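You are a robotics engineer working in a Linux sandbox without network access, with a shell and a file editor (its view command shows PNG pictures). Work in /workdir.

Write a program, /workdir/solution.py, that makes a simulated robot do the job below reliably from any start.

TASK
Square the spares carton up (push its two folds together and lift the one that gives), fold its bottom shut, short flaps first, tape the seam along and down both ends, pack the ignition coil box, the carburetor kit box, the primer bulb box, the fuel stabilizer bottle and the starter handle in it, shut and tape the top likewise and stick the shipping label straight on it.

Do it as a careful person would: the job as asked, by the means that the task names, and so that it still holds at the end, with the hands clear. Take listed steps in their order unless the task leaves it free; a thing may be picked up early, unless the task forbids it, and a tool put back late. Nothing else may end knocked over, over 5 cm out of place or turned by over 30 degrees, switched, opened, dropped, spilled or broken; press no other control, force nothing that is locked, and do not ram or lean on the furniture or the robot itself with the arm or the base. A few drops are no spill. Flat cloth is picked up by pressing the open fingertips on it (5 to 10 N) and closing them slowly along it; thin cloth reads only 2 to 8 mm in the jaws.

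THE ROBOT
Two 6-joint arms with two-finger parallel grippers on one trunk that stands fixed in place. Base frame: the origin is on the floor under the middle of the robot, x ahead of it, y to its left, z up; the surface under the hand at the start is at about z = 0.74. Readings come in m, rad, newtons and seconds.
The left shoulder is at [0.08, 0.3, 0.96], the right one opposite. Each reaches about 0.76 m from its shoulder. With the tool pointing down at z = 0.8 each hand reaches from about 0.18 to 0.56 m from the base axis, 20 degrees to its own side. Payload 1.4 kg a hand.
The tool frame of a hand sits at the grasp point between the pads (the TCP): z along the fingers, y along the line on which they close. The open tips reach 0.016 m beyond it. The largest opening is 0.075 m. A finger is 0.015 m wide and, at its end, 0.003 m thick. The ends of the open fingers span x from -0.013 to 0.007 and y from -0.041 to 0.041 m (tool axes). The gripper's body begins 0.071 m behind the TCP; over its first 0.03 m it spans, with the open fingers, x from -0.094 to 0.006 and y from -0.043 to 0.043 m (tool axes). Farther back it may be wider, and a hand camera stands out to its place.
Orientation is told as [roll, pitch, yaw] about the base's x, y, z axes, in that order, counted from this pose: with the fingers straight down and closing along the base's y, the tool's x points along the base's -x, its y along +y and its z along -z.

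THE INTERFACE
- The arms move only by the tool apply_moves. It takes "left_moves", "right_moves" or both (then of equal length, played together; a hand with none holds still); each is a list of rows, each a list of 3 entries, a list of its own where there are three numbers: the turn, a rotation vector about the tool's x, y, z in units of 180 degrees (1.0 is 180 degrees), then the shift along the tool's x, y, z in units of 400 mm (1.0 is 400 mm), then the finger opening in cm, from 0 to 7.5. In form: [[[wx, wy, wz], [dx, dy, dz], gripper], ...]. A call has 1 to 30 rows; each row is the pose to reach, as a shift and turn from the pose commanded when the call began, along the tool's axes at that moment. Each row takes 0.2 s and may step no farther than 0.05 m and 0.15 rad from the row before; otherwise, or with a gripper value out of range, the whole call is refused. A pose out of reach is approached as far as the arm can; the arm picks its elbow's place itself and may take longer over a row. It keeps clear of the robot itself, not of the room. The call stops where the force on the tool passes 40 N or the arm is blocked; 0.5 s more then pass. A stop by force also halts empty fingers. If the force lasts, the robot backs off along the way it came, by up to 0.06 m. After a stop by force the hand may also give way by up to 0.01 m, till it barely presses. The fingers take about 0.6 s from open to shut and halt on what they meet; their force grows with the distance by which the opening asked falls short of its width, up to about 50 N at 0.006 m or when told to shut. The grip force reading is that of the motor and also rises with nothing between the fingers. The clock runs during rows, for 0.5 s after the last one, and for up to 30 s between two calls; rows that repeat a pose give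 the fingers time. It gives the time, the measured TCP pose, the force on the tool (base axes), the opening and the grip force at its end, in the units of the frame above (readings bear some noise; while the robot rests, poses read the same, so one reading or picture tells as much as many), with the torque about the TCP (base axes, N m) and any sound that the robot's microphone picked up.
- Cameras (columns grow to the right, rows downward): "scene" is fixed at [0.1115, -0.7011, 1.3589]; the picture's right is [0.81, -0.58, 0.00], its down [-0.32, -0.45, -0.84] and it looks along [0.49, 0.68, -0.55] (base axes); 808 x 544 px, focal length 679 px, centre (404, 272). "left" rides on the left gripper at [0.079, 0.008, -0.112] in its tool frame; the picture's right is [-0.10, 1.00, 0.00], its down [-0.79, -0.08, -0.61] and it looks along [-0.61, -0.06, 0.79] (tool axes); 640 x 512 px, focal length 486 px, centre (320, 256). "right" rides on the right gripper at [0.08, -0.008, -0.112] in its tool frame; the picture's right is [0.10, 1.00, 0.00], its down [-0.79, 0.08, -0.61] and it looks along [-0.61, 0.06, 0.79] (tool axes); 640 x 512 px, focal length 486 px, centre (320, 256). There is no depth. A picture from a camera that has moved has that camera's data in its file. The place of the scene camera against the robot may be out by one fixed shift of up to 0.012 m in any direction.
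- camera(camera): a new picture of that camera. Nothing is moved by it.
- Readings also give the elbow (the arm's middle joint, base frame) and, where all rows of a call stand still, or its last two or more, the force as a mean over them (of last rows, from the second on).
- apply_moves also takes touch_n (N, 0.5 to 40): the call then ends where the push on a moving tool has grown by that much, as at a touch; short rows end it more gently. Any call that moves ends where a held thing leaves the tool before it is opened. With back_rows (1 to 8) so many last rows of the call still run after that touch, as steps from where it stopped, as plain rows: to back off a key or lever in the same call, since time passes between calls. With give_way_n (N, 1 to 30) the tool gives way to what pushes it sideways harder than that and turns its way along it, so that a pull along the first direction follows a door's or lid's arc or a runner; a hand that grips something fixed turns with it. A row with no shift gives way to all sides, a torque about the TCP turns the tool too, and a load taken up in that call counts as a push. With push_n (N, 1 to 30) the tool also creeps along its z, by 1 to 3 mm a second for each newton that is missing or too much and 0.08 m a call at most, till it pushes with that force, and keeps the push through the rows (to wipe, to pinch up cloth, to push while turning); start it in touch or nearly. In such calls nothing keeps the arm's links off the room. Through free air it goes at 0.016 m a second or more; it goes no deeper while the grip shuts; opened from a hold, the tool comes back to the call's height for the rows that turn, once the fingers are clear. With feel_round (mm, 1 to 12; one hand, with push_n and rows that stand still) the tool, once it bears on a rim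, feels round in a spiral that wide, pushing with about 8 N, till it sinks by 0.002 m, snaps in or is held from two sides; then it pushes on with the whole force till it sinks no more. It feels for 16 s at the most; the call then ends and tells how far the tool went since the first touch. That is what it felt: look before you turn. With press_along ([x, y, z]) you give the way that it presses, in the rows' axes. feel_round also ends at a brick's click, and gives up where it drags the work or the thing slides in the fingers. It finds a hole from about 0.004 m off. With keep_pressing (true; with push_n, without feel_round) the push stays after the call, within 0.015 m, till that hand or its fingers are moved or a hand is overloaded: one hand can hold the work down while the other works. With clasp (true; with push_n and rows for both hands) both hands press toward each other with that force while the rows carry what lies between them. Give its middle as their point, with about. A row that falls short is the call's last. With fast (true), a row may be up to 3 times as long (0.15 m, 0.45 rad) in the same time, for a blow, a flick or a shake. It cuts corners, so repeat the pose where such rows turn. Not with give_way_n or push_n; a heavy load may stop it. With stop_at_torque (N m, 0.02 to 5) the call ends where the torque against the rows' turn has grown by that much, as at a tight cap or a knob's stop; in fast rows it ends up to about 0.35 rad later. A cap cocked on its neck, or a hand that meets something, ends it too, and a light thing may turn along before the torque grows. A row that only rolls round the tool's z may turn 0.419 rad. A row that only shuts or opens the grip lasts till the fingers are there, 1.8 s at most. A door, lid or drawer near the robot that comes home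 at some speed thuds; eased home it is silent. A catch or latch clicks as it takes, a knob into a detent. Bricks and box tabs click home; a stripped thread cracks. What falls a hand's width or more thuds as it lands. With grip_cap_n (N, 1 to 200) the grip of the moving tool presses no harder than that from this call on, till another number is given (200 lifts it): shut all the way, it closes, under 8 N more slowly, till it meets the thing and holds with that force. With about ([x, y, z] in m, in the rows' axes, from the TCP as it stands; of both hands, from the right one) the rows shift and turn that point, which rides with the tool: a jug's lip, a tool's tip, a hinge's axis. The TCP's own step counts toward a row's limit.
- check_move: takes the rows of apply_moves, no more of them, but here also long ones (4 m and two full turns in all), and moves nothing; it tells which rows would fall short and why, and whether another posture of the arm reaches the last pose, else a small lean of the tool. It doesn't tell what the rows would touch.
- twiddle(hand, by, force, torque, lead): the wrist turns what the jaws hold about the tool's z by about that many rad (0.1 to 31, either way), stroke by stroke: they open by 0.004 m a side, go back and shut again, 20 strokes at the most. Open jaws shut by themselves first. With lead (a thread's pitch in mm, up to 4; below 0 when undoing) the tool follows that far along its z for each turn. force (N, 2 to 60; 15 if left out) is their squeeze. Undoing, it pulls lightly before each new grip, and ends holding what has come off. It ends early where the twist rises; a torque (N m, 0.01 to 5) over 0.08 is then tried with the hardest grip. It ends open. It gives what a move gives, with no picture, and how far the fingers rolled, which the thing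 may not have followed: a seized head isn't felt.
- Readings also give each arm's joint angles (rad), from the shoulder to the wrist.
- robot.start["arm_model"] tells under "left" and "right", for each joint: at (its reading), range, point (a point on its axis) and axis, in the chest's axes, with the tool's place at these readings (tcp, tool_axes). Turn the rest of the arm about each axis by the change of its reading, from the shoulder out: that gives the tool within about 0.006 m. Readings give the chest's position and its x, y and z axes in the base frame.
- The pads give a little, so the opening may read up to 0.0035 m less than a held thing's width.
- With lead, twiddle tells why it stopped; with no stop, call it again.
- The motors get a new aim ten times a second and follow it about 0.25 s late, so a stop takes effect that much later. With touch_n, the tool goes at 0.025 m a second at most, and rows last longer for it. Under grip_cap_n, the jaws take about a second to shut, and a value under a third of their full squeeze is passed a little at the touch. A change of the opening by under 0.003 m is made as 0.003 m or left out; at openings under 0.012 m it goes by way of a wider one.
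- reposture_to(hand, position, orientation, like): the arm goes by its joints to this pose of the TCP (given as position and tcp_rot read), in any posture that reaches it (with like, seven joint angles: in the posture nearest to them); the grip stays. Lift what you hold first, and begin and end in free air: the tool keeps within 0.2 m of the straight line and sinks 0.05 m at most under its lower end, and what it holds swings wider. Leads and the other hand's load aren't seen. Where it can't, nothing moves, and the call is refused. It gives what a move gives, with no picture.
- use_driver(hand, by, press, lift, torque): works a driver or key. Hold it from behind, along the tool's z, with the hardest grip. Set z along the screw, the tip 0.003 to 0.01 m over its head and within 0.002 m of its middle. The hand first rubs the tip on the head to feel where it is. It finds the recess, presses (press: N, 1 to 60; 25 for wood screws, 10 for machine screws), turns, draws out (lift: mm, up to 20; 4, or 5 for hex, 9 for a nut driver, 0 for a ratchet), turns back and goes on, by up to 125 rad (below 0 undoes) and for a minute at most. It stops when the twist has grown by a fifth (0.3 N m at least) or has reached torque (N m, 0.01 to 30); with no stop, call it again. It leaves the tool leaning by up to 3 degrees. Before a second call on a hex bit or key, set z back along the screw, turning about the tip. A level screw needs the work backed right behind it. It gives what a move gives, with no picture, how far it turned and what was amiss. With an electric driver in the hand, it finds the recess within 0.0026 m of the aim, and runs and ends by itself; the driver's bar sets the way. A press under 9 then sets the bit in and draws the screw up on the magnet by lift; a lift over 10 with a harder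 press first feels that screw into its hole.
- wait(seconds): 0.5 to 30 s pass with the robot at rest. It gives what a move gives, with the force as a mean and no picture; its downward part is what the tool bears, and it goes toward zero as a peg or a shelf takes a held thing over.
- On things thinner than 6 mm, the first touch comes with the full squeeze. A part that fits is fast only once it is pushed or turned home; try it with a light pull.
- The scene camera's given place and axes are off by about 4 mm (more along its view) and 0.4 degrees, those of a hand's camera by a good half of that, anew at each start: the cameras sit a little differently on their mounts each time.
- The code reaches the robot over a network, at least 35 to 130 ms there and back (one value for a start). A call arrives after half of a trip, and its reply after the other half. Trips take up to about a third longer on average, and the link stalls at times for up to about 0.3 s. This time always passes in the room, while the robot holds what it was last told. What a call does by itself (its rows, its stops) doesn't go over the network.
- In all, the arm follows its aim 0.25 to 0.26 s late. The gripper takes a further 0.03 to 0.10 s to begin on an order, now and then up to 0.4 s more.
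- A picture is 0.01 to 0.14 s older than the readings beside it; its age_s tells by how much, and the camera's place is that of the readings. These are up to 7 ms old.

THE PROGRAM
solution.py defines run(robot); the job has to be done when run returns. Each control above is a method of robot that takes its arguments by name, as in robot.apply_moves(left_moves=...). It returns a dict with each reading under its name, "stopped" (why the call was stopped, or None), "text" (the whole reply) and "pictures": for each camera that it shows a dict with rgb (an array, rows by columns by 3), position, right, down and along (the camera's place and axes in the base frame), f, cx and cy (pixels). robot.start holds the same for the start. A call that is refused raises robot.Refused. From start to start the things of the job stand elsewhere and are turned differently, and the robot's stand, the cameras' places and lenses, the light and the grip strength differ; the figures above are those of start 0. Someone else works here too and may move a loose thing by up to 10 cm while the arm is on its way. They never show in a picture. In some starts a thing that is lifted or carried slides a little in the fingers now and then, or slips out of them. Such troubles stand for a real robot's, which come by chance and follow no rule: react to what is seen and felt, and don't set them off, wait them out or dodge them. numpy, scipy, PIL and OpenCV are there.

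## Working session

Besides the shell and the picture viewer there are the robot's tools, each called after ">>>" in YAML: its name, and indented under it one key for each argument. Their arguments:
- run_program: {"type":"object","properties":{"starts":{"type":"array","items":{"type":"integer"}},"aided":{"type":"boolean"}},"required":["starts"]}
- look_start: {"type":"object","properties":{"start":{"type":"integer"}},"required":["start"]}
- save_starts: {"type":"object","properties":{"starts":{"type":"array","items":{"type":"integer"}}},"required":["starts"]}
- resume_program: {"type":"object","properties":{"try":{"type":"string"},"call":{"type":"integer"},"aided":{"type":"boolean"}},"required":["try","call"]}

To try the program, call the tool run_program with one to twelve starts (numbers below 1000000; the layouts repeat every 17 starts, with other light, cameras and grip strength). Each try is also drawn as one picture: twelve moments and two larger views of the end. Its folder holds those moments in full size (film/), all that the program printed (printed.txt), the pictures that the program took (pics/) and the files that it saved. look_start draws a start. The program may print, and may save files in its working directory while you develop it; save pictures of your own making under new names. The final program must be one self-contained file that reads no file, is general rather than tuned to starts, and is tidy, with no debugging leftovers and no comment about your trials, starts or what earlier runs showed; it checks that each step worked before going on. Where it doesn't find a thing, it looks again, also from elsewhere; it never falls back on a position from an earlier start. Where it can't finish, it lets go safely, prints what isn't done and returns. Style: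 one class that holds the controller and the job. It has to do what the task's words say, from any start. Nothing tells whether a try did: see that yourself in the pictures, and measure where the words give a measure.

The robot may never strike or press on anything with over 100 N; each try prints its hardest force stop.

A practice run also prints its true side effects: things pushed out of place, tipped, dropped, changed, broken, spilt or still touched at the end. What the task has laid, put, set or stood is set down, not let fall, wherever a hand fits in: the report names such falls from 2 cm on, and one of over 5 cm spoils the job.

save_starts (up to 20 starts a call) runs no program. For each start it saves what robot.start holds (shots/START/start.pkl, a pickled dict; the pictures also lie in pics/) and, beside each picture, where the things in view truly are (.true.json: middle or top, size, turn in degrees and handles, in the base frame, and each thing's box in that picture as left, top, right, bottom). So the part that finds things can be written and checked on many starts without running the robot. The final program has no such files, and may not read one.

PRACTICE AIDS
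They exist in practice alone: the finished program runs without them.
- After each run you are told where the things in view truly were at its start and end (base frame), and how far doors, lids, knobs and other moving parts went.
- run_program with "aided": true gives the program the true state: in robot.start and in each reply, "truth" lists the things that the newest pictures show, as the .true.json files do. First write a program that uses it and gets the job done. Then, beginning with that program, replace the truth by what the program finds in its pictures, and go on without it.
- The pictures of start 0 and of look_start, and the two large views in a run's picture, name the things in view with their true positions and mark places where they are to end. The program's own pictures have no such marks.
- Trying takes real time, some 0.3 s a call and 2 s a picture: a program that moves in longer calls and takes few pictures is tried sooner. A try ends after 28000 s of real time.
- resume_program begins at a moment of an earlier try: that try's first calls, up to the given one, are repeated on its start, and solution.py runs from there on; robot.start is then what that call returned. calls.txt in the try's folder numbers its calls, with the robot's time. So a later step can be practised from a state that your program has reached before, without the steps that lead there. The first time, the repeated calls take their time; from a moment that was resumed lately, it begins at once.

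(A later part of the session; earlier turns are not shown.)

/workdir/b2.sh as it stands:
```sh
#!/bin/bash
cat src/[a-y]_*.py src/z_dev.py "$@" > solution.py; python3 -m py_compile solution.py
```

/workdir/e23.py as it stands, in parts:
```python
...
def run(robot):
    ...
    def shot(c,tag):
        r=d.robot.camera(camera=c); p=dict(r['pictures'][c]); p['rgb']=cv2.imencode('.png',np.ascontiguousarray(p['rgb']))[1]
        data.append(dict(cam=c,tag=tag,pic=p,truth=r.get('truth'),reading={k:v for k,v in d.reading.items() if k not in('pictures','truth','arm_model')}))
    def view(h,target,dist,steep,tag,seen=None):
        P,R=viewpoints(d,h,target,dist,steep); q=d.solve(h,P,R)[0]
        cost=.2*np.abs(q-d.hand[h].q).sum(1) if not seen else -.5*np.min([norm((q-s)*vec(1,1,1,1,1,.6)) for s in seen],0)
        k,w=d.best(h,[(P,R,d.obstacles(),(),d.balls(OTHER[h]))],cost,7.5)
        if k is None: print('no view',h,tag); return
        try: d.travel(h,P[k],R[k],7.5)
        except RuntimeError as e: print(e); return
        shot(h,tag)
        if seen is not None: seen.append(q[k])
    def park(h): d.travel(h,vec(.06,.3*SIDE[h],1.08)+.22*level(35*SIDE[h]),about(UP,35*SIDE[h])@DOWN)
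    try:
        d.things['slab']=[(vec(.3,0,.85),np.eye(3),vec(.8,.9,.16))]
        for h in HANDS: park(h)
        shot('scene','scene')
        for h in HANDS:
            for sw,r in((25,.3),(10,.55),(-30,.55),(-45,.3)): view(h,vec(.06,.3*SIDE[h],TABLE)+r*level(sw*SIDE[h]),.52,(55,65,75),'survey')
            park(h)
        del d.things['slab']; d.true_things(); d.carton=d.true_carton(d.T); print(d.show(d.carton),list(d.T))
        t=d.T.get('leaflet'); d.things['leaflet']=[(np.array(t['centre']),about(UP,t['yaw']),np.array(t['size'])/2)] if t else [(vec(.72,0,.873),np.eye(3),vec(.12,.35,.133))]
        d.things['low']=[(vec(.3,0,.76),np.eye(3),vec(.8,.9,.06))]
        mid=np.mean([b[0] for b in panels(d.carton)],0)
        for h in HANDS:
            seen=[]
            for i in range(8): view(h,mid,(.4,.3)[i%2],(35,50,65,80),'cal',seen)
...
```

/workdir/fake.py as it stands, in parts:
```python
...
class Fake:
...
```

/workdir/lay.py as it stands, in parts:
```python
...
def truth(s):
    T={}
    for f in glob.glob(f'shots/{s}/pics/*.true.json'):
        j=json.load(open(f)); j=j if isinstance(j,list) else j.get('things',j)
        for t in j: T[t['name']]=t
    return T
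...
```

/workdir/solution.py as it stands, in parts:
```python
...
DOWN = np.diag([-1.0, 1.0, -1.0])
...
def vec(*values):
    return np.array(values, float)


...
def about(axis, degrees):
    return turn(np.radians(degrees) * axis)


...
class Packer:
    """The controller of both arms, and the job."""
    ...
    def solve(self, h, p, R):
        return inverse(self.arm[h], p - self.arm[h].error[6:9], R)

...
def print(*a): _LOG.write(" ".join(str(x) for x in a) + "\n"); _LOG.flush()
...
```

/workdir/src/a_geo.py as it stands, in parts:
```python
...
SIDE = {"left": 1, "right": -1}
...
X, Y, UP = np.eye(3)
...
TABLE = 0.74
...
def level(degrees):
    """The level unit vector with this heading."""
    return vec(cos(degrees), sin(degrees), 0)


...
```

>>> run_program:
  starts: [0,7,15]
  aided: true

```text
start 0: the program crashed; ended at 0 s after 0 calls; force stops 0; side effects: none; picture: runs/039_start0/film.png
truly, at the start (base frame, m): spares carton middle [0.35, 0.035, 0.742], turned 2.0 degrees; ignition coil box middle [0.581, 0.357, 0.758], turned 4.0 degrees; spares carton inside top [0.352, -0.007, 0.818], turned 2.0 degrees; carburetor kit box middle [0.346, 0.229, 0.752], turned 122.0 degrees; primer bulb box middle [0.476, 0.297, 0.756], turned -134.0 degrees; fuel stabilizer bottle middle [0.307, 0.458, 0.753], turned 176.0 degrees; starter handle middle [0.248, 0.343, 0.75], turned -90.0 degrees; shipping label middle [0.534, -0.339, 0.815], turned -63.0 degrees; spares carton left wall middle [0.32, 0.034, 0.748], turned to 2.0 degrees (shut 90.0, open 0.0); spares carton left bottom flap middle [0.323, -0.048, 0.748], turned to 0.0 degrees (shut 90.0, open 0.0); spares carton front bottom flap middle [0.353, -0.051, 0.742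], turned to 0.0 degrees (shut 90.0, open 0.0); spares carton left top flap middle [0.317, 0.117, 0.748], turned to 0.0 degrees (shut 90.0, open 0.0); spares carton front top flap middle [0.347, 0.122, 0.742], turned to 0.0 degrees (shut 90.0, open 0.0); spares carton back wall middle [0.5, 0.041, 0.751], turned to 178.0 degrees (shut 90.0, open 0.0); spares carton back bottom flap middle [0.503, -0.045, 0.751], turned to 0.0 degrees (shut 90.0, open 0.0); spares carton back top flap middle [0.497, 0.127, 0.751], turned to 0.0 degrees (shut 90.0, open 0.0)
truly, at the end (base frame, m): spares carton middle [0.35, 0.035, 0.742], turned 2.0 degrees; ignition coil box middle [0.581, 0.357, 0.758], turned 4.0 degrees; spares carton inside top [0.352, -0.007, 0.818], turned 2.0 degrees; carburetor kit box middle [0.346, 0.229, 0.752], turned 122.0 degrees; primer bulb box middle [0.476, 0.297, 0.756], turned -134.0 degrees; fuel stabilizer bottle middle [0.307, 0.458, 0.753], turned 176.0 degrees; starter handle middle [0.248, 0.343, 0.75], turned -90.0 degrees; shipping label middle [0.534, -0.339, 0.815], turned -63.0 degrees; spares carton left wall middle [0.32, 0.034, 0.748], turned to 2.0 degrees (shut 90.0, open 0.0); spares carton left bottom flap middle [0.323, -0.048, 0.748], turned to 0.0 degrees (shut 90.0, open 0.0); spares carton front bottom flap middle [0.353, -0.051, 0.742], turned to 0.0 degrees (shut 90.0, open 0.0); spares carton left top flap middle [0.317, 0.117, 0.748], turned to 0.0 degrees (shut 90.0, open 0.0); spares carton front top flap middle [0.347, 0.122, 0.742], turned to 0.0 degrees (shut 90.0, open 0.0); spares carton back wall middle [0.5, 0.041, 0.751], turned to 178.0 degrees (shut 90.0, open 0.0); spares carton back bottom flap middle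 [0.503, -0.045, 0.751], turned to 0.0 degrees (shut 90.0, open 0.0); spares carton back top flap middle [0.497, 0.127, 0.751], turned to 0.0 degrees (shut 90.0, open 0.0)
truly, parts that move: spares carton left wall turns from 90 (shut) to 0 (open) degrees: 2 at the start, 2 to 2 on the way, 2 at the end; spares carton left bottom flap turns from 90 (shut) to 0 (open) degrees: 0 at the start, 0 to 0 on the way, 0 at the end; spares carton front bottom flap turns from 90 (shut) to 0 (open) degrees: 0 at the start, 0 to 0 on the way, 0 at the end; spares carton left top flap turns from 90 (shut) to 0 (open) degrees: 0 at the start, 0 to 0 on the way, 0 at the end; spares carton front top flap turns from 90 (shut) to 0 (open) degrees: 0 at the start, 0 to 0 on the way, 0 at the end; spares carton back wall turns from 90 (shut) to 0 (open) degrees: 178 at the start, 178 to 178 on the way, 178 at the end; spares carton back bottom flap turns from 90 (shut) to 0 (open) degrees: 0 at the start, 0 to 0 on the way, 0 at the end; spares carton back top flap turns from 90 (shut) to 0 (open) degrees: 0 at the start, 0 to 0 on the way, 0 at the end
Traceback (most recent call last):
  File "solution.py", line 872, in run
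    for h in HANDS: park(h)
                    ~~~~^^^
  File "solution.py", line 869, in park
    def park(h): d.travel(h,vec(.06,.3*SIDE[h],1.08)+.22*level(35*SIDE[h]),about(UP,35*SIDE[h])@DOWN)
                 ~~~~~~~~^^^^^^^^^^^^^^^^^^^^^^^^^^^^^^^^^^^^^^^^^^^^^^^^^^^^^^^^^^^^^^^^^^^^^^^^^^^^
  File "solution.py", line 570, in travel
    raise RuntimeError(f"the {h} hand found no free way")
RuntimeError: the left hand found no free way

start 7: the program crashed; ended at 0 s after 0 calls; force stops 0; side effects: none; picture: runs/039_start7/film.png
truly, at the start (base frame, m): spares carton middle [0.425, 0.12, 0.742], turned -67.0 degrees; ignition coil box middle [0.522, 0.35, 0.758], turned -41.0 degrees; spares carton inside top [0.387, 0.103, 0.818], turned -67.0 degrees; carburetor kit box middle [0.628, 0.495, 0.752], turned -71.0 degrees; primer bulb box middle [0.259, 0.448, 0.756], turned -3.0 degrees; fuel stabilizer bottle middle [0.606, 0.164, 0.753], turned 30.0 degrees; starter handle middle [0.284, 0.272, 0.75], turned 120.0 degrees; shipping label middle [0.538, -0.285, 0.815], turned -128.0 degrees; spares carton back bottom flap middle [0.404, -0.052, 0.751], turned to 0.0 degrees (shut 90.0, open 0.0); spares carton front bottom flap middle [0.346, 0.086, 0.742], turned to 0.0 degrees (shut 90.0, open 0.0); spares carton left bottom flap middle [0.338, 0.115, 0.748], turned to 0.0 degrees (shut 90.0, open 0.0); spares carton back wall middle [0.484, -0.018, 0.751], turned to 178.0 degrees (shut 90.0, open 0.0); spares carton left wall middle [0.414, 0.147, 0.748], turned to 2.0 degrees (shut 90.0, open 0.0); red tape gun middle [0.336, -0.32, 0.769], turned 102.0 degrees; spares carton back top flap middle [0.563, 0.015, 0.751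], turned to 0.0 degrees (shut 90.0, open 0.0); spares carton left top flap middle [0.49, 0.18, 0.748], turned to 0.0 degrees (shut 90.0, open 0.0)
truly, at the end (base frame, m): spares carton middle [0.425, 0.12, 0.742], turned -67.0 degrees; ignition coil box middle [0.522, 0.35, 0.758], turned -41.0 degrees; spares carton inside top [0.387, 0.103, 0.818], turned -67.0 degrees; carburetor kit box middle [0.628, 0.495, 0.752], turned -71.0 degrees; primer bulb box middle [0.259, 0.448, 0.756], turned -3.0 degrees; fuel stabilizer bottle middle [0.606, 0.164, 0.753], turned 30.0 degrees; starter handle middle [0.284, 0.272, 0.75], turned 120.0 degrees; shipping label middle [0.538, -0.285, 0.815], turned -128.0 degrees; spares carton back bottom flap middle [0.404, -0.052, 0.751], turned to 0.0 degrees (shut 90.0, open 0.0); spares carton front bottom flap middle [0.346, 0.086, 0.742], turned to 0.0 degrees (shut 90.0, open 0.0); spares carton left bottom flap middle [0.338, 0.115, 0.748], turned to 0.0 degrees (shut 90.0, open 0.0); spares carton back wall middle [0.484, -0.018, 0.751], turned to 178.0 degrees (shut 90.0, open 0.0); spares carton left wall middle [0.414, 0.147, 0.748], turned to 2.0 degrees (shut 90.0, open 0.0); red tape gun middle [0.336, -0.32, 0.769], turned 102.0 degrees; spares carton back top flap middle [0.563, 0.015, 0.751], turned to 0.0 degrees (shut 90.0, open 0.0); spares carton left top flap middle [0.49, 0.18, 0.748], turned to 0.0 degrees (shut 90.0, open 0.0)
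truly, parts that move: spares carton back bottom flap turns from 90 (shut) to 0 (open) degrees: 0 at the start, 0 to 0 on the way, 0 at the end; spares carton front bottom flap turns from 90 (shut) to 0 (open) degrees: 0 at the start, 0 to 0 on the way, 0 at the end; spares carton left bottom flap turns from 90 (shut) to 0 (open) degrees: 0 at the start, 0 to 0 on the way, 0 at the end; spares carton back wall turns from 90 (shut) to 0 (open) degrees: 178 at the start, 178 to 178 on the way, 178 at the end; spares carton left wall turns from 90 (shut) to 0 (open) degrees: 2 at the start, 2 to 2 on the way, 2 at the end; spares carton back top flap turns from 90 (shut) to 0 (open) degrees: 0 at the start, 0 to 0 on the way, 0 at the end; spares carton left top flap turns from 90 (shut) to 0 (open) degrees: 0 at the start, 0 to 0 on the way, 0 at the end
Traceback (most recent call last):
  File "solution.py", line 872, in run
    for h in HANDS: park(h)
                    ~~~~^^^
  File "solution.py", line 869, in park
    def park(h): d.travel(h,vec(.06,.3*SIDE[h],1.08)+.22*level(35*SIDE[h]),about(UP,35*SIDE[h])@DOWN)
                 ~~~~~~~~^^^^^^^^^^^^^^^^^^^^^^^^^^^^^^^^^^^^^^^^^^^^^^^^^^^^^^^^^^^^^^^^^^^^^^^^^^^^
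  File "solution.py", line 570, in travel
    raise RuntimeError(f"the {h} hand found no free way")
RuntimeError: the left hand found no free way

start 15: the program crashed; ended at 0 s after 0 calls; force stops 0; side effects: none; picture: runs/039_start15/film.png
truly, at the start (base frame, m): spares carton middle [0.301, -0.247, 0.742], turned -125.0 degrees; ignition coil box middle [0.477, -0.168, 0.758], turned 41.0 degrees; spares carton inside top [0.266, -0.223, 0.818], turned -125.0 degrees; carburetor kit box middle [0.6, -0.028, 0.752], turned 48.0 degrees; primer bulb box middle [0.513, 0.047, 0.756], turned 43.0 degrees; fuel stabilizer bottle middle [0.357, 0.067, 0.753], turned -119.0 degrees; starter handle middle [0.368, -0.039, 0.75], turned 42.0 degrees; shipping label middle [0.053, -0.526, 0.815], turned -157.0 degrees; spares carton back top flap middle [0.287, -0.419, 0.751], turned to 0.0 degrees (shut 90.0, open 0.0); spares carton back wall middle [0.216, -0.37, 0.751], turned to 178.0 degrees (shut 90.0, open 0.0); spares carton front top flap middle [0.372, -0.296, 0.742], turned to 0.0 degrees (shut 90.0, open 0.0); spares carton back bottom flap middle [0.145, -0.321, 0.751], turned to 0.0 degrees (shut 90.0, open 0.0); spares carton left top flap middle [0.386, -0.269, 0.748], turned to 0.0 degrees (shut 90.0, open 0.0); spares carton left wall middle [0.318, -0.222, 0.748], turned to 2.0 degrees (shut 90.0, open 0.0); leaflet middle [0.486, -0.49, 0.873], turned -137.0 degrees; spares carton front bottom flap middle [0.23, -0.198, 0.742], turned to 0.0 degrees (shut 90.0, open 0.0)
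truly, at the end (base frame, m): spares carton middle [0.301, -0.247, 0.742], turned -125.0 degrees; ignition coil box middle [0.477, -0.168, 0.758], turned 41.0 degrees; spares carton inside top [0.266, -0.223, 0.818], turned -125.0 degrees; carburetor kit box middle [0.6, -0.028, 0.752], turned 48.0 degrees; primer bulb box middle [0.513, 0.047, 0.756], turned 43.0 degrees; fuel stabilizer bottle middle [0.357, 0.067, 0.753], turned -119.0 degrees; starter handle middle [0.368, -0.039, 0.75], turned 42.0 degrees; shipping label middle [0.053, -0.526, 0.815], turned -157.0 degrees; spares carton back top flap middle [0.287, -0.419, 0.751], turned to 0.0 degrees (shut 90.0, open 0.0); spares carton back wall middle [0.216, -0.37, 0.751], turned to 178.0 degrees (shut 90.0, open 0.0); spares carton front top flap middle [0.372, -0.296, 0.742], turned to 0.0 degrees (shut 90.0, open 0.0); spares carton back bottom flap middle [0.145, -0.321, 0.751], turned to 0.0 degrees (shut 90.0, open 0.0); spares carton left top flap middle [0.386, -0.269, 0.748], turned to 0.0 degrees (shut 90.0, open 0.0); spares carton left wall middle [0.318, -0.222, 0.748], turned to 2.0 degrees (shut 90.0, open 0.0); leaflet middle [0.486, -0.49, 0.873], turned -137.0 degrees; spares carton front bottom flap middle [0.23, -0.198, 0.742], turned to 0.0 degrees (shut 90.0, open 0.0)
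truly, parts that move: spares carton back top flap turns from 90 (shut) to 0 (open) degrees: 0 at the start, 0 to 0 on the way, 0 at the end; spares carton back wall turns from 90 (shut) to 0 (open) degrees: 178 at the start, 178 to 178 on the way, 178 at the end; spares carton front top flap turns from 90 (shut) to 0 (open) degrees: 0 at the start, 0 to 0 on the way, 0 at the end; spares carton back bottom flap turns from 90 (shut) to 0 (open) degrees: 0 at the start, 0 to 0 on the way, 0 at the end; spares carton left top flap turns from 90 (shut) to 0 (open) degrees: 0 at the start, 0 to 0 on the way, 0 at the end; spares carton left wall turns from 90 (shut) to 0 (open) degrees: 2 at the start, 2 to 2 on the way, 2 at the end; spares carton front bottom flap turns from 90 (shut) to 0 (open) degrees: 0 at the start, 0 to 0 on the way, 0 at the end
Traceback (most recent call last):
  File "solution.py", line 872, in run
    for h in HANDS: park(h)
                    ~~~~^^^
  File "solution.py", line 869, in park
    def park(h): d.travel(h,vec(.06,.3*SIDE[h],1.08)+.22*level(35*SIDE[h]),about(UP,35*SIDE[h])@DOWN)
                 ~~~~~~~~^^^^^^^^^^^^^^^^^^^^^^^^^^^^^^^^^^^^^^^^^^^^^^^^^^^^^^^^^^^^^^^^^^^^^^^^^^^^
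  File "solution.py", line 570, in travel
    raise RuntimeError(f"the {h} hand found no free way")
RuntimeError: the left hand found no free way
```

```bash
cd /workdir; for d in $(ls -d runs/* | tail -3); do echo $d; cut -c1-200 $d/log.txt; done
```

```text
runs/039_start0
real 0.0007600784301757812 1798530950.5562227 0.0
runs/039_start15
real 0.0006964206695556641 1798530949.5432315 0.0
runs/039_start7
real 0.0006346702575683594 1798530950.5060303 0.0
```

```bash
cd /workdir; cat > fk.py <<'EOF'
"""python fk.py START : runs solution.py on the kinematic stand-in"""
import sys,runpy,time,os,fake,lay
os.chdir('/workdir'); st=int(sys.argv[1]); T=list(lay.truth(st).values()); os.makedirs('tmp/f',exist_ok=True); os.chdir('tmp/f')
G=runpy.run_path('/workdir/solution.py'); t=time.time()
try: G['run'](fake.Fake(G,st,truth=T))
finally: print(open('log.txt').read()[-int(sys.argv[2]) if len(sys.argv)>2 else -6000:]); print('cpu',round(time.time()-t,1))
EOF
python3 - <<'EOF'
import runpy,numpy as np,fake
G=runpy.run_path('solution.py'); globals().update({k:v for k,v in G.items() if k[0]!='_' and k!='print'})
d=Packer(fake.Fake(G,3))
for tilt in (0,15,30,45):
  print(tilt)
  for z in (1.0,1.05,1.1,1.15,1.2):
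    print(z,[d.solve('left',vec(.06+r,.3,z),about(Y,-tilt)@DOWN)[1].round(2)[0] for r in(.15,.2,.25,.3,.35,.4)])
EOF
```

```text
0
1.0 [np.float64(0.1), np.float64(0.13), np.float64(0.14), np.float64(0.1), np.float64(0.01), np.float64(-0.2)]
1.05 [np.float64(-0.1), np.float64(-0.06), np.float64(-0.07), np.float64(-0.12), np.float64(-0.25), np.float64(-0.54)]
1.1 [np.float64(-0.29), np.float64(-0.27), np.float64(-0.3), np.float64(-0.4), np.float64(-0.59), np.float64(-1.34)]
1.15 [np.float64(-0.52), np.float64(-0.53), np.float64(-0.64), np.float64(-0.72), np.float64(-1.36), np.float64(-2.26)]
1.2 [np.float64(-0.87), np.float64(-0.93), np.float64(-0.92), np.float64(-1.59), np.float64(-2.38), np.float64(-3.28)]
15
1.0 [np.float64(0.24), np.float64(0.33), np.float64(0.38), np.float64(0.39), np.float64(0.36), np.float64(0.29)]
1.05 [np.float64(0.06), np.float64(0.14), np.float64(0.18), np.float64(0.18), np.float64(0.15), np.float64(0.04)]
1.1 [np.float64(-0.12), np.float64(-0.06), np.float64(-0.03), np.float64(-0.04), np.float64(-0.12), np.float64(-0.35)]
1.15 [np.float64(-0.32), np.float64(-0.28), np.float64(-0.28), np.float64(-0.36), np.float64(-0.48), np.float64(-1.19)]
1.2 [np.float64(-0.59), np.float64(-0.62), np.float64(-0.69), np.float64(-0.82), np.float64(-1.47), np.float64(-2.22)]
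30
1.0 [np.float64(0.38), np.float64(0.52), np.float64(0.62), np.float64(0.68), np.float64(0.7), np.float64(0.69)]
1.05 [np.float64(0.23), np.float64(0.35), np.float64(0.43), np.float64(0.49), np.float64(0.5), np.float64(0.48)]
1.1 [np.float64(0.07), np.float64(0.17), np.float64(0.25), np.float64(0.29), np.float64(0.29), np.float64(0.25)]
1.15 [np.float64(-0.1), np.float64(-0.02), np.float64(0.04), np.float64(0.06), np.float64(0.03), np.float64(-0.16)]
1.2 [np.float64(-0.32), np.float64(-0.25), np.float64(-0.23), np.float64(-0.29), np.float64(-0.4), np.float64(-1.01)]
45
1.0 [np.float64(0.46), np.float64(0.66), np.float64(0.72), np.float64(0.82), np.float64(0.95), np.float64(1.08)]
1.05 [np.float64(0.4), np.float64(0.56), np.float64(0.69), np.float64(0.79), np.float64(0.86), np.float64(0.88)]
1.1 [np.float64(0.27), np.float64(0.41), np.float64(0.52), np.float64(0.61), np.float64(0.66), np.float64(0.68)]
1.15 [np.float64(0.13), np.float64(0.25), np.float64(0.35), np.float64(0.42), np.float64(0.46), np.float64(0.46)]
1.2 [np.float64(-0.04), np.float64(0.07), np.float64(0.15), np.float64(0.2), np.float64(0.21), np.float64(0.15)]
```

```bash
cd /workdir; python3 - <<'EOF'
s=open('e23.py').read()
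s=s.replace("vec(.06,.3*SIDE[h],1.08)+.22*level(35*SIDE[h]),about(UP,35*SIDE[h])@DOWN","vec(.06,.3*SIDE[h],1.06)+.22*level(35*SIDE[h]),about(UP,35*SIDE[h])@about(Y,-25)@DOWN")
s=s.replace("((25,.3),(10,.55),(-30,.55),(-45,.3)): view(h,vec(.06,.3*SIDE[h],TABLE)+r*level(sw*SIDE[h]),.52,(55,65,75),'survey')","((25,.3),(10,.52),(-30,.52),(-45,.3)): view(h,vec(.06,.3*SIDE[h],TABLE)+r*level(sw*SIDE[h]),.48,(50,60,70,80),'survey')")
s=s.replace("        shot(h,tag)\n","        shot(h,tag); print(h,tag,round(w,2),q[k].round(1),d.reading['t'])\n")
s=s.replace("d.things['slab']=[(vec(.3,0,.85),np.eye(3),vec(.8,.9,.16))]","d.things['slab']=[(vec(.3,0,.8),np.eye(3),vec(.8,.9,.16))]")
open('e23.py','w').write(s)
EOF
./b2.sh e23.py; python3 fk.py 0; python3 fk.py 15 1500
```

```text
left survey 0.85 [-0.7 -0.4  2.1  1.2  2.  -1.4] 7.9
left survey 0.9 [-0.1  0.1  1.7  0.9  2.2 -1.4] 9.8
left survey 1.16 [ 0.6  0.1  1.7  0.9  2.2 -1.4] 11.9
left survey 1.06 [ 0.8 -0.2  1.9  1.3  2.1 -1.4] 13.4
right survey 0.85 [-0.7 -0.4  2.1  1.2  2.  -1.4] 21.4
right survey 0.9 [-0.1  0.1  1.7  0.9  2.2 -1.4] 23.3
right survey 1.16 [ 0.6  0.1  1.7  0.9  2.2 -1.4] 25.4
right survey 1.06 [ 0.8 -0.2  1.9  1.3  2.1 -1.4] 26.9
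at [0.35  0.035 0.819] x 2.1 z [-0.04  1.   -0.  ] skew 2 bot [0 ? 0 0] top [0 ? 0 0] ['spares carton', 'ignition coil box', 'spares carton inside', 'carburetor kit box', 'primer bulb box', 'fuel stabilizer bottle', 'starter handle', 'shipping label', 'spares carton left wall', 'spares carton left bottom flap', 'spares carton front bottom flap', 'spares carton left top flap', 'spares carton front top flap', 'spares carton back wall', 'spares carton back bottom flap', 'spares carton back top flap']
left cal 0.91 [ 0.6  0.3  1.8  1.3  1.6 -0. ] 34.9
left cal 2.37 [ 1.1  0.7  2.   0.1  2.9 -1.9] 39.8
left cal 2.51 [ 0.   0.   2.7 -0.1  0.3  1.7] 49.4
left cal 2.14 [0.3 0.8 1.4 0.9 0.6 1.9] 51.9
left cal 2.28 [ 0.2 -0.1  2.7 -0.3  1.5 -1.8] 59.9
left cal 2.09 [ 0.8  1.   1.   1.3  2.4 -1.5] 63.0
left cal 2.02 [ 1.  -0.   2.5  0.5  2.4 -0.3] 65.9
left cal 1.86 [0.4 0.4 2.2 0.4 0.9 1. ] 71.0
left starter handle 0.85 [-0.5  0.4  2.2  1.1  1.2  0.7] 73.9
left fuel stabilizer bottle 1.09 [-0.8  0.6  1.9  1.1  1.   0.9] 75.8
left primer bulb box 0.98 [-0.3  0.8  1.5  1.1  0.8  1.1] 77.5
left carburetor kit box 1.05 [0.  0.7 1.7 1.3 1.1 0.9] 79.4
left ignition coil box 0.5 [-0.3  1.   1.1  1.1  0.8  1. ] 81.7
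right cal 0.76 [ 0.4  0.4  1.9  1.   1.2 -0.3] 87.7
right cal 2.4 [ 1.1  0.5  2.1 -0.2  2.6 -1.8] 92.8
right cal 2.2 [ 1.1  0.7  1.1  1.3  2.6 -1.4] 95.7
right cal 2.17 [0.9 1.  0.9 1.2 1.4 1.7] 102.3
right cal 2.17 [0.9 0.  2.3 0.2 1.2 1.9] 105.0
right cal 1.99 [0.3 0.7 1.8 0.3 0.3 1.7] 107.1
right cal 2.02 [ 1.2  0.2  2.2  0.7  2.4 -0.1] 114.3
right cal 1.84 [ 0.7  0.8  1.2  1.2  1.7 -0.6] 116.6
right shipping label 0.96 [ 0.   0.6  1.5  1.   2.  -0.6] 118.9
real 2.541811466217041 1798530986.2969744 121.8

cpu 2.6
 handle', 'shipping label', 'spares carton back top flap', 'spares carton back wall', 'spares carton front top flap', 'spares carton back bottom flap', 'spares carton left top flap', 'spares carton left wall', 'leaflet', 'spares carton front bottom flap']
left cal 0.52 [1.  0.7 1.3 1.1 1.1 0.1] 35.1
left cal 1.76 [ 1.2  0.8  1.4  0.2  1.9 -1.7] 39.4
left cal 2.11 [1.1 0.5 1.9 0.  0.7 1.7] 46.8
left cal 1.32 [1.1 1.  1.1 0.6 0.7 1.7] 48.7
left cal 2.06 [ 1.2  0.5  2.4 -0.9  1.9 -1.8] 56.7
left cal 0.98 [ 1.2  0.8  1.4  0.2  1.9 -1.7] 59.4
left cal 1.94 [ 1.1  1.   0.6  1.2  1.9 -1.3] 61.7
left cal 0.98 [ 1.2  0.8  1.4  0.2  1.9 -1.7] 64.0
left starter handle 1.04 [ 1.   0.8  1.5  0.7  2.2 -1.7] 66.3
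left fuel stabilizer bottle 1.16 [ 0.9  0.6  1.8  0.7  2.3 -1.7] 67.8
left primer bulb box 1.08 [ 0.7  0.8  1.4  0.6  2.3 -1.7] 69.5
left carburetor kit box 0.3 [ 0.7  1.2  0.7  0.7  2.3 -1.9] 71.4
left ignition coil box 0.56 [ 0.9  1.1  1.   0.6  2.1 -1.7] 73.1
right cal 0.82 [-0.7 -0.5  2.4  1.2  1.7 -1.3] 82.0
right cal 2.43 [-0.8 -0.1  2.7  0.7  0.6  1.7] 89.0
right cal 2.52 [ 1.5 -0.4  2.7  1.2  2.7 -1.5] 100.5
right cal 2.13 [ 0.3  0.5  1.9  1.1  2.2 -1.8] 103.4
right cal 2.28 [ 0.6 -1.1  2.7  1.2  1.4  1.8] 110.2
right cal 2.08 [0.1 0.2 2.2 1.2 1.4 0.8] 112.9
right cal 1.91 [ 0.4 -0.7  2.5  1.1  2.3 -1.6] 118.0
right cal 1.82 [ 0.5  0.3  2.3  1.3  2.2 -0.3] 120.7
right shipping label 0.89 [-1.1  0.2  2.2  1.2  2.3 -0.5] 124.4
real 2.5325405597686768 1798530989.4431205 127.5

cpu 2.6
```

>>> run_program:
  starts: [0,1,5,9,13,15]
  aided: true

```text
start 0: the program ran to its end; ended at 139 s after 75 calls; force stops 0; side effects: none; picture: runs/040_start0/film.png
truly, at the start (base frame, m): spares carton middle [0.35, 0.035, 0.742], turned 2.0 degrees; ignition coil box middle [0.581, 0.357, 0.758], turned 4.0 degrees; spares carton inside top [0.352, -0.007, 0.818], turned 2.0 degrees; carburetor kit box middle [0.346, 0.229, 0.752], turned 122.0 degrees; primer bulb box middle [0.476, 0.297, 0.756], turned -134.0 degrees; fuel stabilizer bottle middle [0.307, 0.458, 0.753], turned 176.0 degrees; starter handle middle [0.248, 0.343, 0.75], turned -90.0 degrees; shipping label middle [0.534, -0.339, 0.815], turned -63.0 degrees; spares carton left wall middle [0.32, 0.034, 0.748], turned to 2.0 degrees (shut 90.0, open 0.0); spares carton left bottom flap middle [0.323, -0.048, 0.748], turned to 0.0 degrees (shut 90.0, open 0.0); spares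 carton front bottom flap middle [0.353, -0.051, 0.742], turned to 0.0 degrees (shut 90.0, open 0.0); spares carton left top flap middle [0.317, 0.117, 0.748], turned to 0.0 degrees (shut 90.0, open 0.0); spares carton front top flap middle [0.347, 0.122, 0.742], turned to 0.0 degrees (shut 90.0, open 0.0); spares carton back wall middle [0.5, 0.041, 0.751], turned to 178.0 degrees (shut 90.0, open 0.0); spares carton back bottom flap middle [0.503, -0.045, 0.751], turned to 0.0 degrees (shut 90.0, open 0.0); spares carton back top flap middle [0.497, 0.127, 0.751], turned to 0.0 degrees (shut 90.0, open 0.0)
truly, at the end (base frame, m): spares carton middle [0.35, 0.035, 0.742], turned 2.0 degrees; ignition coil box middle [0.581, 0.357, 0.758], turned 4.0 degrees; carburetor kit box middle [0.346, 0.229, 0.752], turned 122.0 degrees; fuel stabilizer bottle middle [0.307, 0.458, 0.753], turned 176.0 degrees; starter handle middle [0.248, 0.343, 0.75], turned -90.0 degrees; shipping label middle [0.534, -0.339, 0.815], turned -63.0 degrees; red tape gun middle [0.359, -0.298, 0.769], turned 86.0 degrees; label feeder middle [0.557, -0.328, 0.777], turned -63.0 degrees; spares carton left top flap middle [0.317, 0.117, 0.748], turned to 0.0 degrees (shut 90.0, open 0.0); spares carton front top flap middle [0.347, 0.122, 0.742], turned to 0.0 degrees (shut 90.0, open 0.0)
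truly, parts that move: spares carton left wall turns from 90 (shut) to 0 (open) degrees: 2 at the start, 2 to 2 on the way, 2 at the end; spares carton left bottom flap turns from 90 (shut) to 0 (open) degrees: 0 at the start, 0 to 0 on the way, 0 at the end; spares carton front bottom flap turns from 90 (shut) to 0 (open) degrees: 0 at the start, 0 to 0 on the way, 0 at the end; spares carton left top flap turns from 90 (shut) to 0 (open) degrees: 0 at the start, 0 to 0 on the way, 0 at the end; spares carton front top flap turns from 90 (shut) to 0 (open) degrees: 0 at the start, 0 to 0 on the way, 0 at the end; spares carton back wall turns from 90 (shut) to 0 (open) degrees: 178 at the start, 178 to 178 on the way, 178 at the end; spares carton back bottom flap turns from 90 (shut) to 0 (open) degrees: 0 at the start, 0 to 0 on the way, 0 at the end; spares carton back top flap turns from 90 (shut) to 0 (open) degrees: 0 at the start, 0 to 0 on the way, 0 at the end

start 1: the program ran to its end; ended at 141 s after 73 calls; force stops 0; side effects: none; picture: runs/040_start1/film.png
truly, at the start (base frame, m): spares carton middle [0.492, 0.053, 0.742], turned -87.0 degrees; ignition coil box middle [0.669, 0.385, 0.758], turned 84.0 degrees; spares carton inside top [0.45, 0.051, 0.818], turned -87.0 degrees; carburetor kit box middle [0.417, 0.221, 0.752], turned -174.0 degrees; primer bulb box middle [0.468, 0.463, 0.756], turned -85.0 degrees; fuel stabilizer bottle middle [0.589, 0.227, 0.753], turned -103.0 degrees; starter handle middle [0.314, 0.172, 0.75], turned 57.0 degrees; shipping label middle [0.553, -0.463, 0.815], turned -62.0 degrees; spares carton back bottom flap middle [0.412, -0.101, 0.751], turned to 0.0 degrees (shut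 90.0, open 0.0); spares carton front bottom flap middle [0.405, 0.049, 0.742], turned to 0.0 degrees (shut 90.0, open 0.0); spares carton left bottom flap middle [0.408, 0.079, 0.748], turned to 0.0 degrees (shut 90.0, open 0.0); spares carton right bottom flap middle [0.417, -0.131, 0.744], turned to -0.0 degrees (shut 90.0, open 0.0); spares carton back wall middle [0.498, -0.097, 0.751], turned to 178.0 degrees (shut 90.0, open 0.0); spares carton left wall middle [0.49, 0.083, 0.748], turned to 2.0 degrees (shut 90.0, open 0.0); spares carton back top flap middle [0.584, -0.093, 0.751], turned to 0.0 degrees (shut 90.0, open 0.0); red tape gun middle [0.353, -0.379, 0.769], turned 91.0 degrees
truly, at the end (base frame, m): spares carton middle [0.492, 0.053, 0.742], turned -87.0 degrees; ignition coil box middle [0.669, 0.385, 0.758], turned 84.0 degrees; spares carton inside top [0.45, 0.051, 0.818], turned -87.0 degrees; carburetor kit box middle [0.417, 0.221, 0.752], turned -174.0 degrees; primer bulb box middle [0.468, 0.463, 0.756], turned -85.0 degrees; fuel stabilizer bottle middle [0.589, 0.227, 0.753], turned -103.0 degrees; starter handle middle [0.314, 0.172, 0.75], turned 57.0 degrees; shipping label middle [0.553, -0.463, 0.815], turned -62.0 degrees; red tape gun middle [0.353, -0.379, 0.769], turned 91.0 degrees; label feeder middle [0.576, -0.45, 0.777], turned -62.0 degrees
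truly, parts that move: spares carton back bottom flap turns from 90 (shut) to 0 (open) degrees: 0 at the start, 0 to 0 on the way, 0 at the end; spares carton front bottom flap turns from 90 (shut) to 0 (open) degrees: 0 at the start, 0 to 0 on the way, 0 at the end; spares carton left bottom flap turns from 90 (shut) to 0 (open) degrees: 0 at the start, 0 to 0 on the way, 0 at the end; spares carton right bottom flap turns from 90 (shut) to 0 (open) degrees: -0 at the start, -0 to -0 on the way, -0 at the end; spares carton back wall turns from 90 (shut) to 0 (open) degrees: 178 at the start, 178 to 178 on the way, 178 at the end; spares carton left wall turns from 90 (shut) to 0 (open) degrees: 2 at the start, 2 to 2 on the way, 2 at the end; spares carton back top flap turns from 90 (shut) to 0 (open) degrees: 0 at the start, 0 to 0 on the way, 0 at the end; spares carton left top flap turns from 90 (shut) to 0 (open) degrees: 0 at the start, 0 to 0 on the way, 0 at the end

start 5: the program ran to its end; ended at 140 s after 74 calls; force stops 0; side effects: none; picture: runs/040_start5/film.png
truly, at the start (base frame, m): spares carton middle [0.417, 0.001, 0.742], turned -97.0 degrees; ignition coil box middle [0.59, 0.006, 0.758], turned 93.0 degrees; spares carton inside top [0.375, 0.007, 0.818], turned -97.0 degrees; carburetor kit box middle [0.467, 0.41, 0.752], turned 36.0 degrees; primer bulb box middle [0.552, 0.189, 0.756], turned -59.0 degrees; fuel stabilizer bottle middle [0.445, 0.216, 0.753], turned -170.0 degrees; starter handle middle [0.311, 0.275, 0.75], turned 52.0 degrees; shipping label middle [0.534, -0.302, 0.815], turned -93.0 degrees; red tape gun middle [0.347, -0.401, 0.769], turned 79.0 degrees; spares carton left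 bottom flap middle [0.339, 0.042, 0.748], turned to 0.0 degrees (shut 90.0, open 0.0); label feeder middle [0.56, -0.303, 0.777], turned -93.0 degrees; spares carton left wall middle [0.421, 0.031, 0.748], turned to 2.0 degrees (shut 90.0, open 0.0); spares carton front bottom flap middle [0.332, 0.013, 0.742], turned to 0.0 degrees (shut 90.0, open 0.0); spares carton right wall middle [0.394, -0.177, 0.744], turned to 2.0 degrees (shut 90.0, open 0.0); spares carton left top flap middle [0.503, 0.021, 0.748], turned to 0.0 degrees (shut 90.0, open 0.0); spares carton right top flap middle [0.476, -0.188, 0.744], turned to -0.0 degrees (shut 90.0, open 0.0)
truly, at the end (base frame, m): spares carton middle [0.417, 0.001, 0.742], turned -97.0 degrees; ignition coil box middle [0.59, 0.006, 0.758], turned 93.0 degrees; spares carton inside top [0.375, 0.007, 0.818], turned -97.0 degrees; carburetor kit box middle [0.467, 0.41, 0.752], turned 36.0 degrees; primer bulb box middle [0.552, 0.189, 0.756], turned -59.0 degrees; fuel stabilizer bottle middle [0.445, 0.216, 0.753], turned -170.0 degrees; starter handle middle [0.311, 0.275, 0.75], turned 52.0 degrees; shipping label middle [0.534, -0.302, 0.815], turned -93.0 degrees; red tape gun middle [0.347, -0.401, 0.769], turned 79.0 degrees; spares carton right bottom flap middle [0.312, -0.166, 0.744], turned to -0.0 degrees (shut 90.0, open 0.0); spares carton back bottom flap middle [0.312, -0.136, 0.751], turned to 0.0 degrees (shut 90.0, open 0.0); spares carton back wall middle [0.398, -0.147, 0.751], turned to 178.0 degrees (shut 90.0, open 0.0); label feeder middle [0.56, -0.303, 0.777], turned -93.0 degrees
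truly, parts that move: spares carton left bottom flap turns from 90 (shut) to 0 (open) degrees: 0 at the start, 0 to 0 on the way, 0 at the end; spares carton left wall turns from 90 (shut) to 0 (open) degrees: 2 at the start, 2 to 2 on the way, 2 at the end; spares carton front bottom flap turns from 90 (shut) to 0 (open) degrees: 0 at the start, 0 to 0 on the way, 0 at the end; spares carton right wall turns from 90 (shut) to 0 (open) degrees: 2 at the start, 2 to 2 on the way, 2 at the end; spares carton left top flap turns from 90 (shut) to 0 (open) degrees: 0 at the start, 0 to 0 on the way, 0 at the end; spares carton right top flap turns from 90 (shut) to 0 (open) degrees: -0 at the start, -0 to -0 on the way, -0 at the end; spares carton right bottom flap turns from 90 (shut) to 0 (open) degrees: -0 at the start, -0 to -0 on the way, -0 at the end; spares carton back wall turns from 90 (shut) to 0 (open) degrees: 178 at the start, 178 to 178 on the way, 178 at the end

start 9: the program ran to its end; ended at 141 s after 67 calls; force stops 0; side effects: none; picture: runs/040_start9/film.png
truly, at the start (base frame, m): spares carton middle [0.494, 0.106, 0.742], turned -120.0 degrees; ignition coil box middle [0.692, 0.196, 0.758], turned -58.0 degrees; spares carton inside top [0.457, 0.127, 0.818], turned -120.0 degrees; carburetor kit box middle [0.557, 0.508, 0.752], turned 56.0 degrees; primer bulb box middle [0.731, 0.374, 0.756], turned -136.0 degrees; fuel stabilizer bottle middle [0.702, 0.518, 0.753], turned 102.0 degrees; starter handle middle [0.552, 0.4, 0.75], turned -60.0 degrees; shipping label middle [0.657, -0.282, 0.815], turned -77.0 degrees; spares carton back bottom flap middle [0.344, 0.019, 0.751], turned to 0.0 degrees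 (shut 90.0, open 0.0); spares carton right bottom flap middle [0.332, -0.009, 0.744], turned to -0.0 degrees (shut 90.0, open 0.0); spares carton back wall middle [0.418, -0.024, 0.751], turned to 178.0 degrees (shut 90.0, open 0.0); spares carton front bottom flap middle [0.419, 0.149, 0.742], turned to 0.0 degrees (shut 90.0, open 0.0); spares carton back top flap middle [0.493, -0.067, 0.751], turned to 0.0 degrees (shut 90.0, open 0.0); spares carton left bottom flap middle [0.437, 0.173, 0.748], turned to 0.0 degrees (shut 90.0, open 0.0); spares carton left wall middle [0.509, 0.132, 0.748], turned to 2.0 degrees (shut 90.0, open 0.0); spares carton front top flap middle [0.568, 0.062, 0.742], turned to 0.0 degrees (shut 90.0, open 0.0)
truly, at the end (base frame, m): spares carton middle [0.494, 0.106, 0.742], turned -120.0 degrees; ignition coil box middle [0.692, 0.196, 0.758], turned -58.0 degrees; spares carton inside top [0.457, 0.127, 0.818], turned -120.0 degrees; carburetor kit box middle [0.557, 0.508, 0.752], turned 56.0 degrees; primer bulb box middle [0.731, 0.374, 0.756], turned -136.0 degrees; fuel stabilizer bottle middle [0.702, 0.518, 0.753], turned 102.0 degrees; starter handle middle [0.552, 0.4, 0.75], turned -60.0 degrees; shipping label middle [0.657, -0.282, 0.815], turned -77.0 degrees; red tape gun middle [0.496, -0.374, 0.769], turned 93.0 degrees
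truly, parts that move: spares carton back bottom flap turns from 90 (shut) to 0 (open) degrees: 0 at the start, 0 to 0 on the way, 0 at the end; spares carton right bottom flap turns from 90 (shut) to 0 (open) degrees: -0 at the start, -0 to -0 on the way, -0 at the end; spares carton back wall turns from 90 (shut) to 0 (open) degrees: 178 at the start, 178 to 178 on the way, 178 at the end; spares carton front bottom flap turns from 90 (shut) to 0 (open) degrees: 0 at the start, 0 to 0 on the way, 0 at the end; spares carton back top flap turns from 90 (shut) to 0 (open) degrees: 0 at the start, 0 to 0 on the way, 0 at the end; spares carton left bottom flap turns from 90 (shut) to 0 (open) degrees: 0 at the start, 0 to 0 on the way, 0 at the end; spares carton left wall turns from 90 (shut) to 0 (open) degrees: 2 at the start, 2 to 2 on the way, 2 at the end; spares carton front top flap turns from 90 (shut) to 0 (open) degrees: 0 at the start, 0 to 0 on the way, 0 at the end

start 13: the program ran to its end; ended at 157 s after 74 calls; force stops 0; side effects: none; picture: runs/040_start13/film.png
truly, at the start (base frame, m): ignition coil box middle [0.455, 0.232, 0.758], turned -61.0 degrees; spares carton inside top [0.242, 0.103, 0.818], turned -81.0 degrees; carburetor kit box middle [0.508, 0.401, 0.752], turned -146.0 degrees; primer bulb box middle [0.656, 0.314, 0.756], turned 81.0 degrees; fuel stabilizer bottle middle [0.545, -0.01, 0.753], turned -105.0 degrees; starter handle middle [0.375, 0.38, 0.75], turned -85.0 degrees; shipping label middle [0.466, -0.296, 0.815], turned -100.0 degrees; red tape gun middle [0.287, -0.431, 0.769], turned 88.0 degrees; label feeder middle [0.491, -0.3, 0.777], turned -100.0 degrees; spares carton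 right bottom flap middle [0.232, -0.081, 0.744], turned to -0.0 degrees (shut 90.0, open 0.0); spares carton right wall middle [0.313, -0.067, 0.744], turned to 2.0 degrees (shut 90.0, open 0.0); spares carton back bottom flap middle [0.223, -0.052, 0.751], turned to 0.0 degrees (shut 90.0, open 0.0); spares carton back wall middle [0.308, -0.038, 0.751], turned to 178.0 degrees (shut 90.0, open 0.0); spares carton right top flap middle [0.395, -0.054, 0.744], turned to -0.0 degrees (shut 90.0, open 0.0); spares carton back top flap middle [0.394, -0.023, 0.751], turned to 0.0 degrees (shut 90.0, open 0.0)
truly, at the end (base frame, m): ignition coil box middle [0.455, 0.232, 0.758], turned -61.0 degrees; spares carton inside top [0.242, 0.103, 0.818], turned -81.0 degrees; carburetor kit box middle [0.508, 0.401, 0.752], turned -146.0 degrees; primer bulb box middle [0.656, 0.314, 0.756], turned 81.0 degrees; fuel stabilizer bottle middle [0.545, -0.01, 0.753], turned -105.0 degrees; starter handle middle [0.375, 0.38, 0.75], turned -85.0 degrees; shipping label middle [0.466, -0.296, 0.815], turned -100.0 degrees; red tape gun middle [0.287, -0.431, 0.769], turned 88.0 degrees; label feeder middle [0.491, -0.3, 0.777], turned -100.0 degrees; spares carton left wall middle [0.279, 0.14, 0.748], turned to 2.0 degrees (shut 90.0, open 0.0); spares carton left top flap middle [0.36, 0.154, 0.748], turned to 0.0 degrees (shut 90.0, open 0.0); spares carton left bottom flap middle [0.198, 0.127, 0.748], turned to 0.0 degrees (shut 90.0, open 0.0)
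truly, parts that move: spares carton right bottom flap turns from 90 (shut) to 0 (open) degrees: -0 at the start, -0 to -0 on the way, -0 at the end; spares carton right wall turns from 90 (shut) to 0 (open) degrees: 2 at the start, 2 to 2 on the way, 2 at the end; spares carton back bottom flap turns from 90 (shut) to 0 (open) degrees: 0 at the start, 0 to 0 on the way, 0 at the end; spares carton back wall turns from 90 (shut) to 0 (open) degrees: 178 at the start, 178 to 178 on the way, 178 at the end; spares carton right top flap turns from 90 (shut) to 0 (open) degrees: -0 at the start, -0 to -0 on the way, -0 at the end; spares carton back top flap turns from 90 (shut) to 0 (open) degrees: 0 at the start, 0 to 0 on the way, 0 at the end; spares carton left wall turns from 90 (shut) to 0 (open) degrees: 2 at the start, 2 to 2 on the way, 2 at the end; spares carton left top flap turns from 90 (shut) to 0 (open) degrees: 0 at the start, 0 to 0 on the way, 0 at the end

start 15: the program ran to its end; ended at 133 s after 80 calls; force stops 0; side effects: none; picture: runs/040_start15/film.png
truly, at the start (base frame, m): spares carton middle [0.301, -0.247, 0.742], turned -125.0 degrees; ignition coil box middle [0.477, -0.168, 0.758], turned 41.0 degrees; spares carton inside top [0.266, -0.223, 0.818], turned -125.0 degrees; carburetor kit box middle [0.6, -0.028, 0.752], turned 48.0 degrees; primer bulb box middle [0.513, 0.047, 0.756], turned 43.0 degrees; fuel stabilizer bottle middle [0.357, 0.067, 0.753], turned -119.0 degrees; starter handle middle [0.368, -0.039, 0.75], turned 42.0 degrees; shipping label middle [0.053, -0.526, 0.815], turned -157.0 degrees; spares carton back top flap middle [0.287, -0.419, 0.751], turned to 0.0 degrees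 (shut 90.0, open 0.0); spares carton back wall middle [0.216, -0.37, 0.751], turned to 178.0 degrees (shut 90.0, open 0.0); spares carton front top flap middle [0.372, -0.296, 0.742], turned to 0.0 degrees (shut 90.0, open 0.0); spares carton back bottom flap middle [0.145, -0.321, 0.751], turned to 0.0 degrees (shut 90.0, open 0.0); spares carton left top flap middle [0.386, -0.269, 0.748], turned to 0.0 degrees (shut 90.0, open 0.0); spares carton left wall middle [0.318, -0.222, 0.748], turned to 2.0 degrees (shut 90.0, open 0.0); leaflet middle [0.486, -0.49, 0.873], turned -137.0 degrees; spares carton front bottom flap middle [0.23, -0.198, 0.742], turned to 0.0 degrees (shut 90.0, open 0.0)
truly, at the end (base frame, m): spares carton middle [0.301, -0.247, 0.742], turned -125.0 degrees; ignition coil box middle [0.477, -0.168, 0.758], turned 41.0 degrees; spares carton inside top [0.266, -0.223, 0.818], turned -125.0 degrees; carburetor kit box middle [0.6, -0.028, 0.752], turned 48.0 degrees; primer bulb box middle [0.513, 0.047, 0.756], turned 43.0 degrees; fuel stabilizer bottle middle [0.357, 0.067, 0.753], turned -119.0 degrees; starter handle middle [0.368, -0.039, 0.75], turned 42.0 degrees; shipping label middle [0.053, -0.526, 0.815], turned -157.0 degrees; spares carton back top flap middle [0.287, -0.419, 0.751], turned to 0.0 degrees (shut 90.0, open 0.0); spares carton back wall middle [0.216, -0.37, 0.751], turned to 178.0 degrees (shut 90.0, open 0.0); spares carton back bottom flap middle [0.145, -0.321, 0.751], turned to 0.0 degrees (shut 90.0, open 0.0); leaflet middle [0.486, -0.49, 0.873], turned -137.0 degrees; label feeder middle [0.063, -0.55, 0.777], turned -157.0 degrees; spares carton front top flap middle [0.372, -0.296, 0.742], turned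 to 0.0 degrees (shut 90.0, open 0.0); spares carton left top flap middle [0.386, -0.269, 0.748], turned to 0.0 degrees (shut 90.0, open 0.0); spares carton left wall middle [0.318, -0.222, 0.748], turned to 2.0 degrees (shut 90.0, open 0.0)
truly, parts that move: spares carton back top flap turns from 90 (shut) to 0 (open) degrees: 0 at the start, 0 to 0 on the way, 0 at the end; spares carton back wall turns from 90 (shut) to 0 (open) degrees: 178 at the start, 178 to 178 on the way, 178 at the end; spares carton front top flap turns from 90 (shut) to 0 (open) degrees: 0 at the start, 0 to 0 on the way, 0 at the end; spares carton back bottom flap turns from 90 (shut) to 0 (open) degrees: 0 at the start, 0 to 0 on the way, 0 at the end; spares carton left top flap turns from 90 (shut) to 0 (open) degrees: 0 at the start, 0 to 0 on the way, 0 at the end; spares carton left wall turns from 90 (shut) to 0 (open) degrees: 2 at the start, 2 to 2 on the way, 2 at the end; spares carton front bottom flap turns from 90 (shut) to 0 (open) degrees: 0 at the start, 0 to 0 on the way, 0 at the end; spares carton right wall turns from 90 (shut) to 0 (open) degrees: 2 at the start, 2 to 2 on the way, 2 at the end
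```

```bash
cd /workdir; for d in $(ls -d runs/040*); do echo $d; grep -E "STOP|TEXT|no |real" $d/log.txt | grep -v "joints allow a turn about the tool's z of: [^\"]*\"\]$" | cut -c1-200; done
```

```text
runs/040_start0
real 142.17760944366455 1798531054.0626698 139.3
runs/040_start1
real 144.90953063964844 1798531054.7812712 141.4
runs/040_start13
no view left primer bulb box
real 150.90250897407532 1798531081.278812 156.7
runs/040_start15
  STOP 54 ["right hand out of reach, approached as far as the arm can: row 11 (row 11: the arm would meet the robot's body; short by 0.011 m and 0.14 rad)"]
  STOP 55 ["right hand out of reach, approached as far as the arm can: row 1 (row 1: the arm would meet the robot's body; short by 0.005 m and 0.07 rad)"]
  STOP 56 ["right hand out of reach, approached as far as the arm can: row 1 (row 1: the arm would meet the robot's body; short by 0.006 m and 0.07 rad)"]
the right hand found no free way
  STOP 57 ["right hand out of reach, approached as far as the arm can: row 1 (row 1: the arm would meet the robot's body; short by 0.018 m and 0.07 rad)"]
  STOP 58 ["right hand out of reach, approached as far as the arm can: row 1 (row 1: the arm would meet the robot's body; short by 0.018 m and 0.07 rad)"]
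  STOP 59 ["right hand out of reach, approached as far as the arm can: row 1 (row 1: the arm would meet the robot's body; short by 0.018 m and 0.07 rad)"]
the right hand found no free way
  STOP 60 ["right hand out of reach, approached as far as the arm can: row 1 (row 1: the arm would meet the robot's body; short by 0.006 m and 0.07 rad)"]
  STOP 61 ["right hand out of reach, approached as far as the arm can: row 1 (row 1: the arm would meet the robot's body; short by 0.005 m and 0.07 rad)"]
  STOP 62 ["right hand out of reach, approached as far as the arm can: row 1 (row 1: the arm would meet the robot's body; short by 0.006 m and 0.07 rad)"]
the right hand found no free way
  STOP 63 ["right hand out of reach, approached as far as the arm can: row 1 (row 1: the arm would meet the robot's body; short by 0.018 m and 0.07 rad)"]
  STOP 70 ["right hand out of reach, approached as far as the arm can: row 1 (row 1: the arm would meet the robot's body; short by 0.006 m and 0.122 rad)"]
  STOP 71 ["right hand out of reach, approached as far as the arm can: row 1 (row 1: the arm would meet the robot's body; short by 0.003 m and 0.07 rad)"]
  STOP 72 ["right hand out of reach, approached as far as the arm can: row 1 (row 1: the arm would meet the robot's body; short by 0.004 m and 0.07 rad)"]
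the right hand found no free way
  STOP 73 ["right hand out of reach, approached as far as the arm can: row 1 (row 1: the arm would meet the robot's body; short by 0.012 m and 0.14 rad)"]
  STOP 74 ["right hand out of reach, approached as far as the arm can: row 1 (row 1: the arm would meet the robot's body; short by 0.013 m and 0.14 rad)"]
  STOP 75 ["right hand out of reach, approached as far as the arm can: row 1 (row 1: the arm would meet the robot's body; short by 0.011 m and 0.14 rad)"]
the right hand found no free way
real 140.11272859573364 1798531053.116597 133.0
runs/040_start5
no view left ignition coil box
real 145.61974048614502 1798531054.3916295 139.9
runs/040_start9
no view left fuel stabilizer bottle
no view left primer bulb box
no view left ignition coil box
no view right shipping label
real 137.96380639076233 1798531081.9419997 141.1
```

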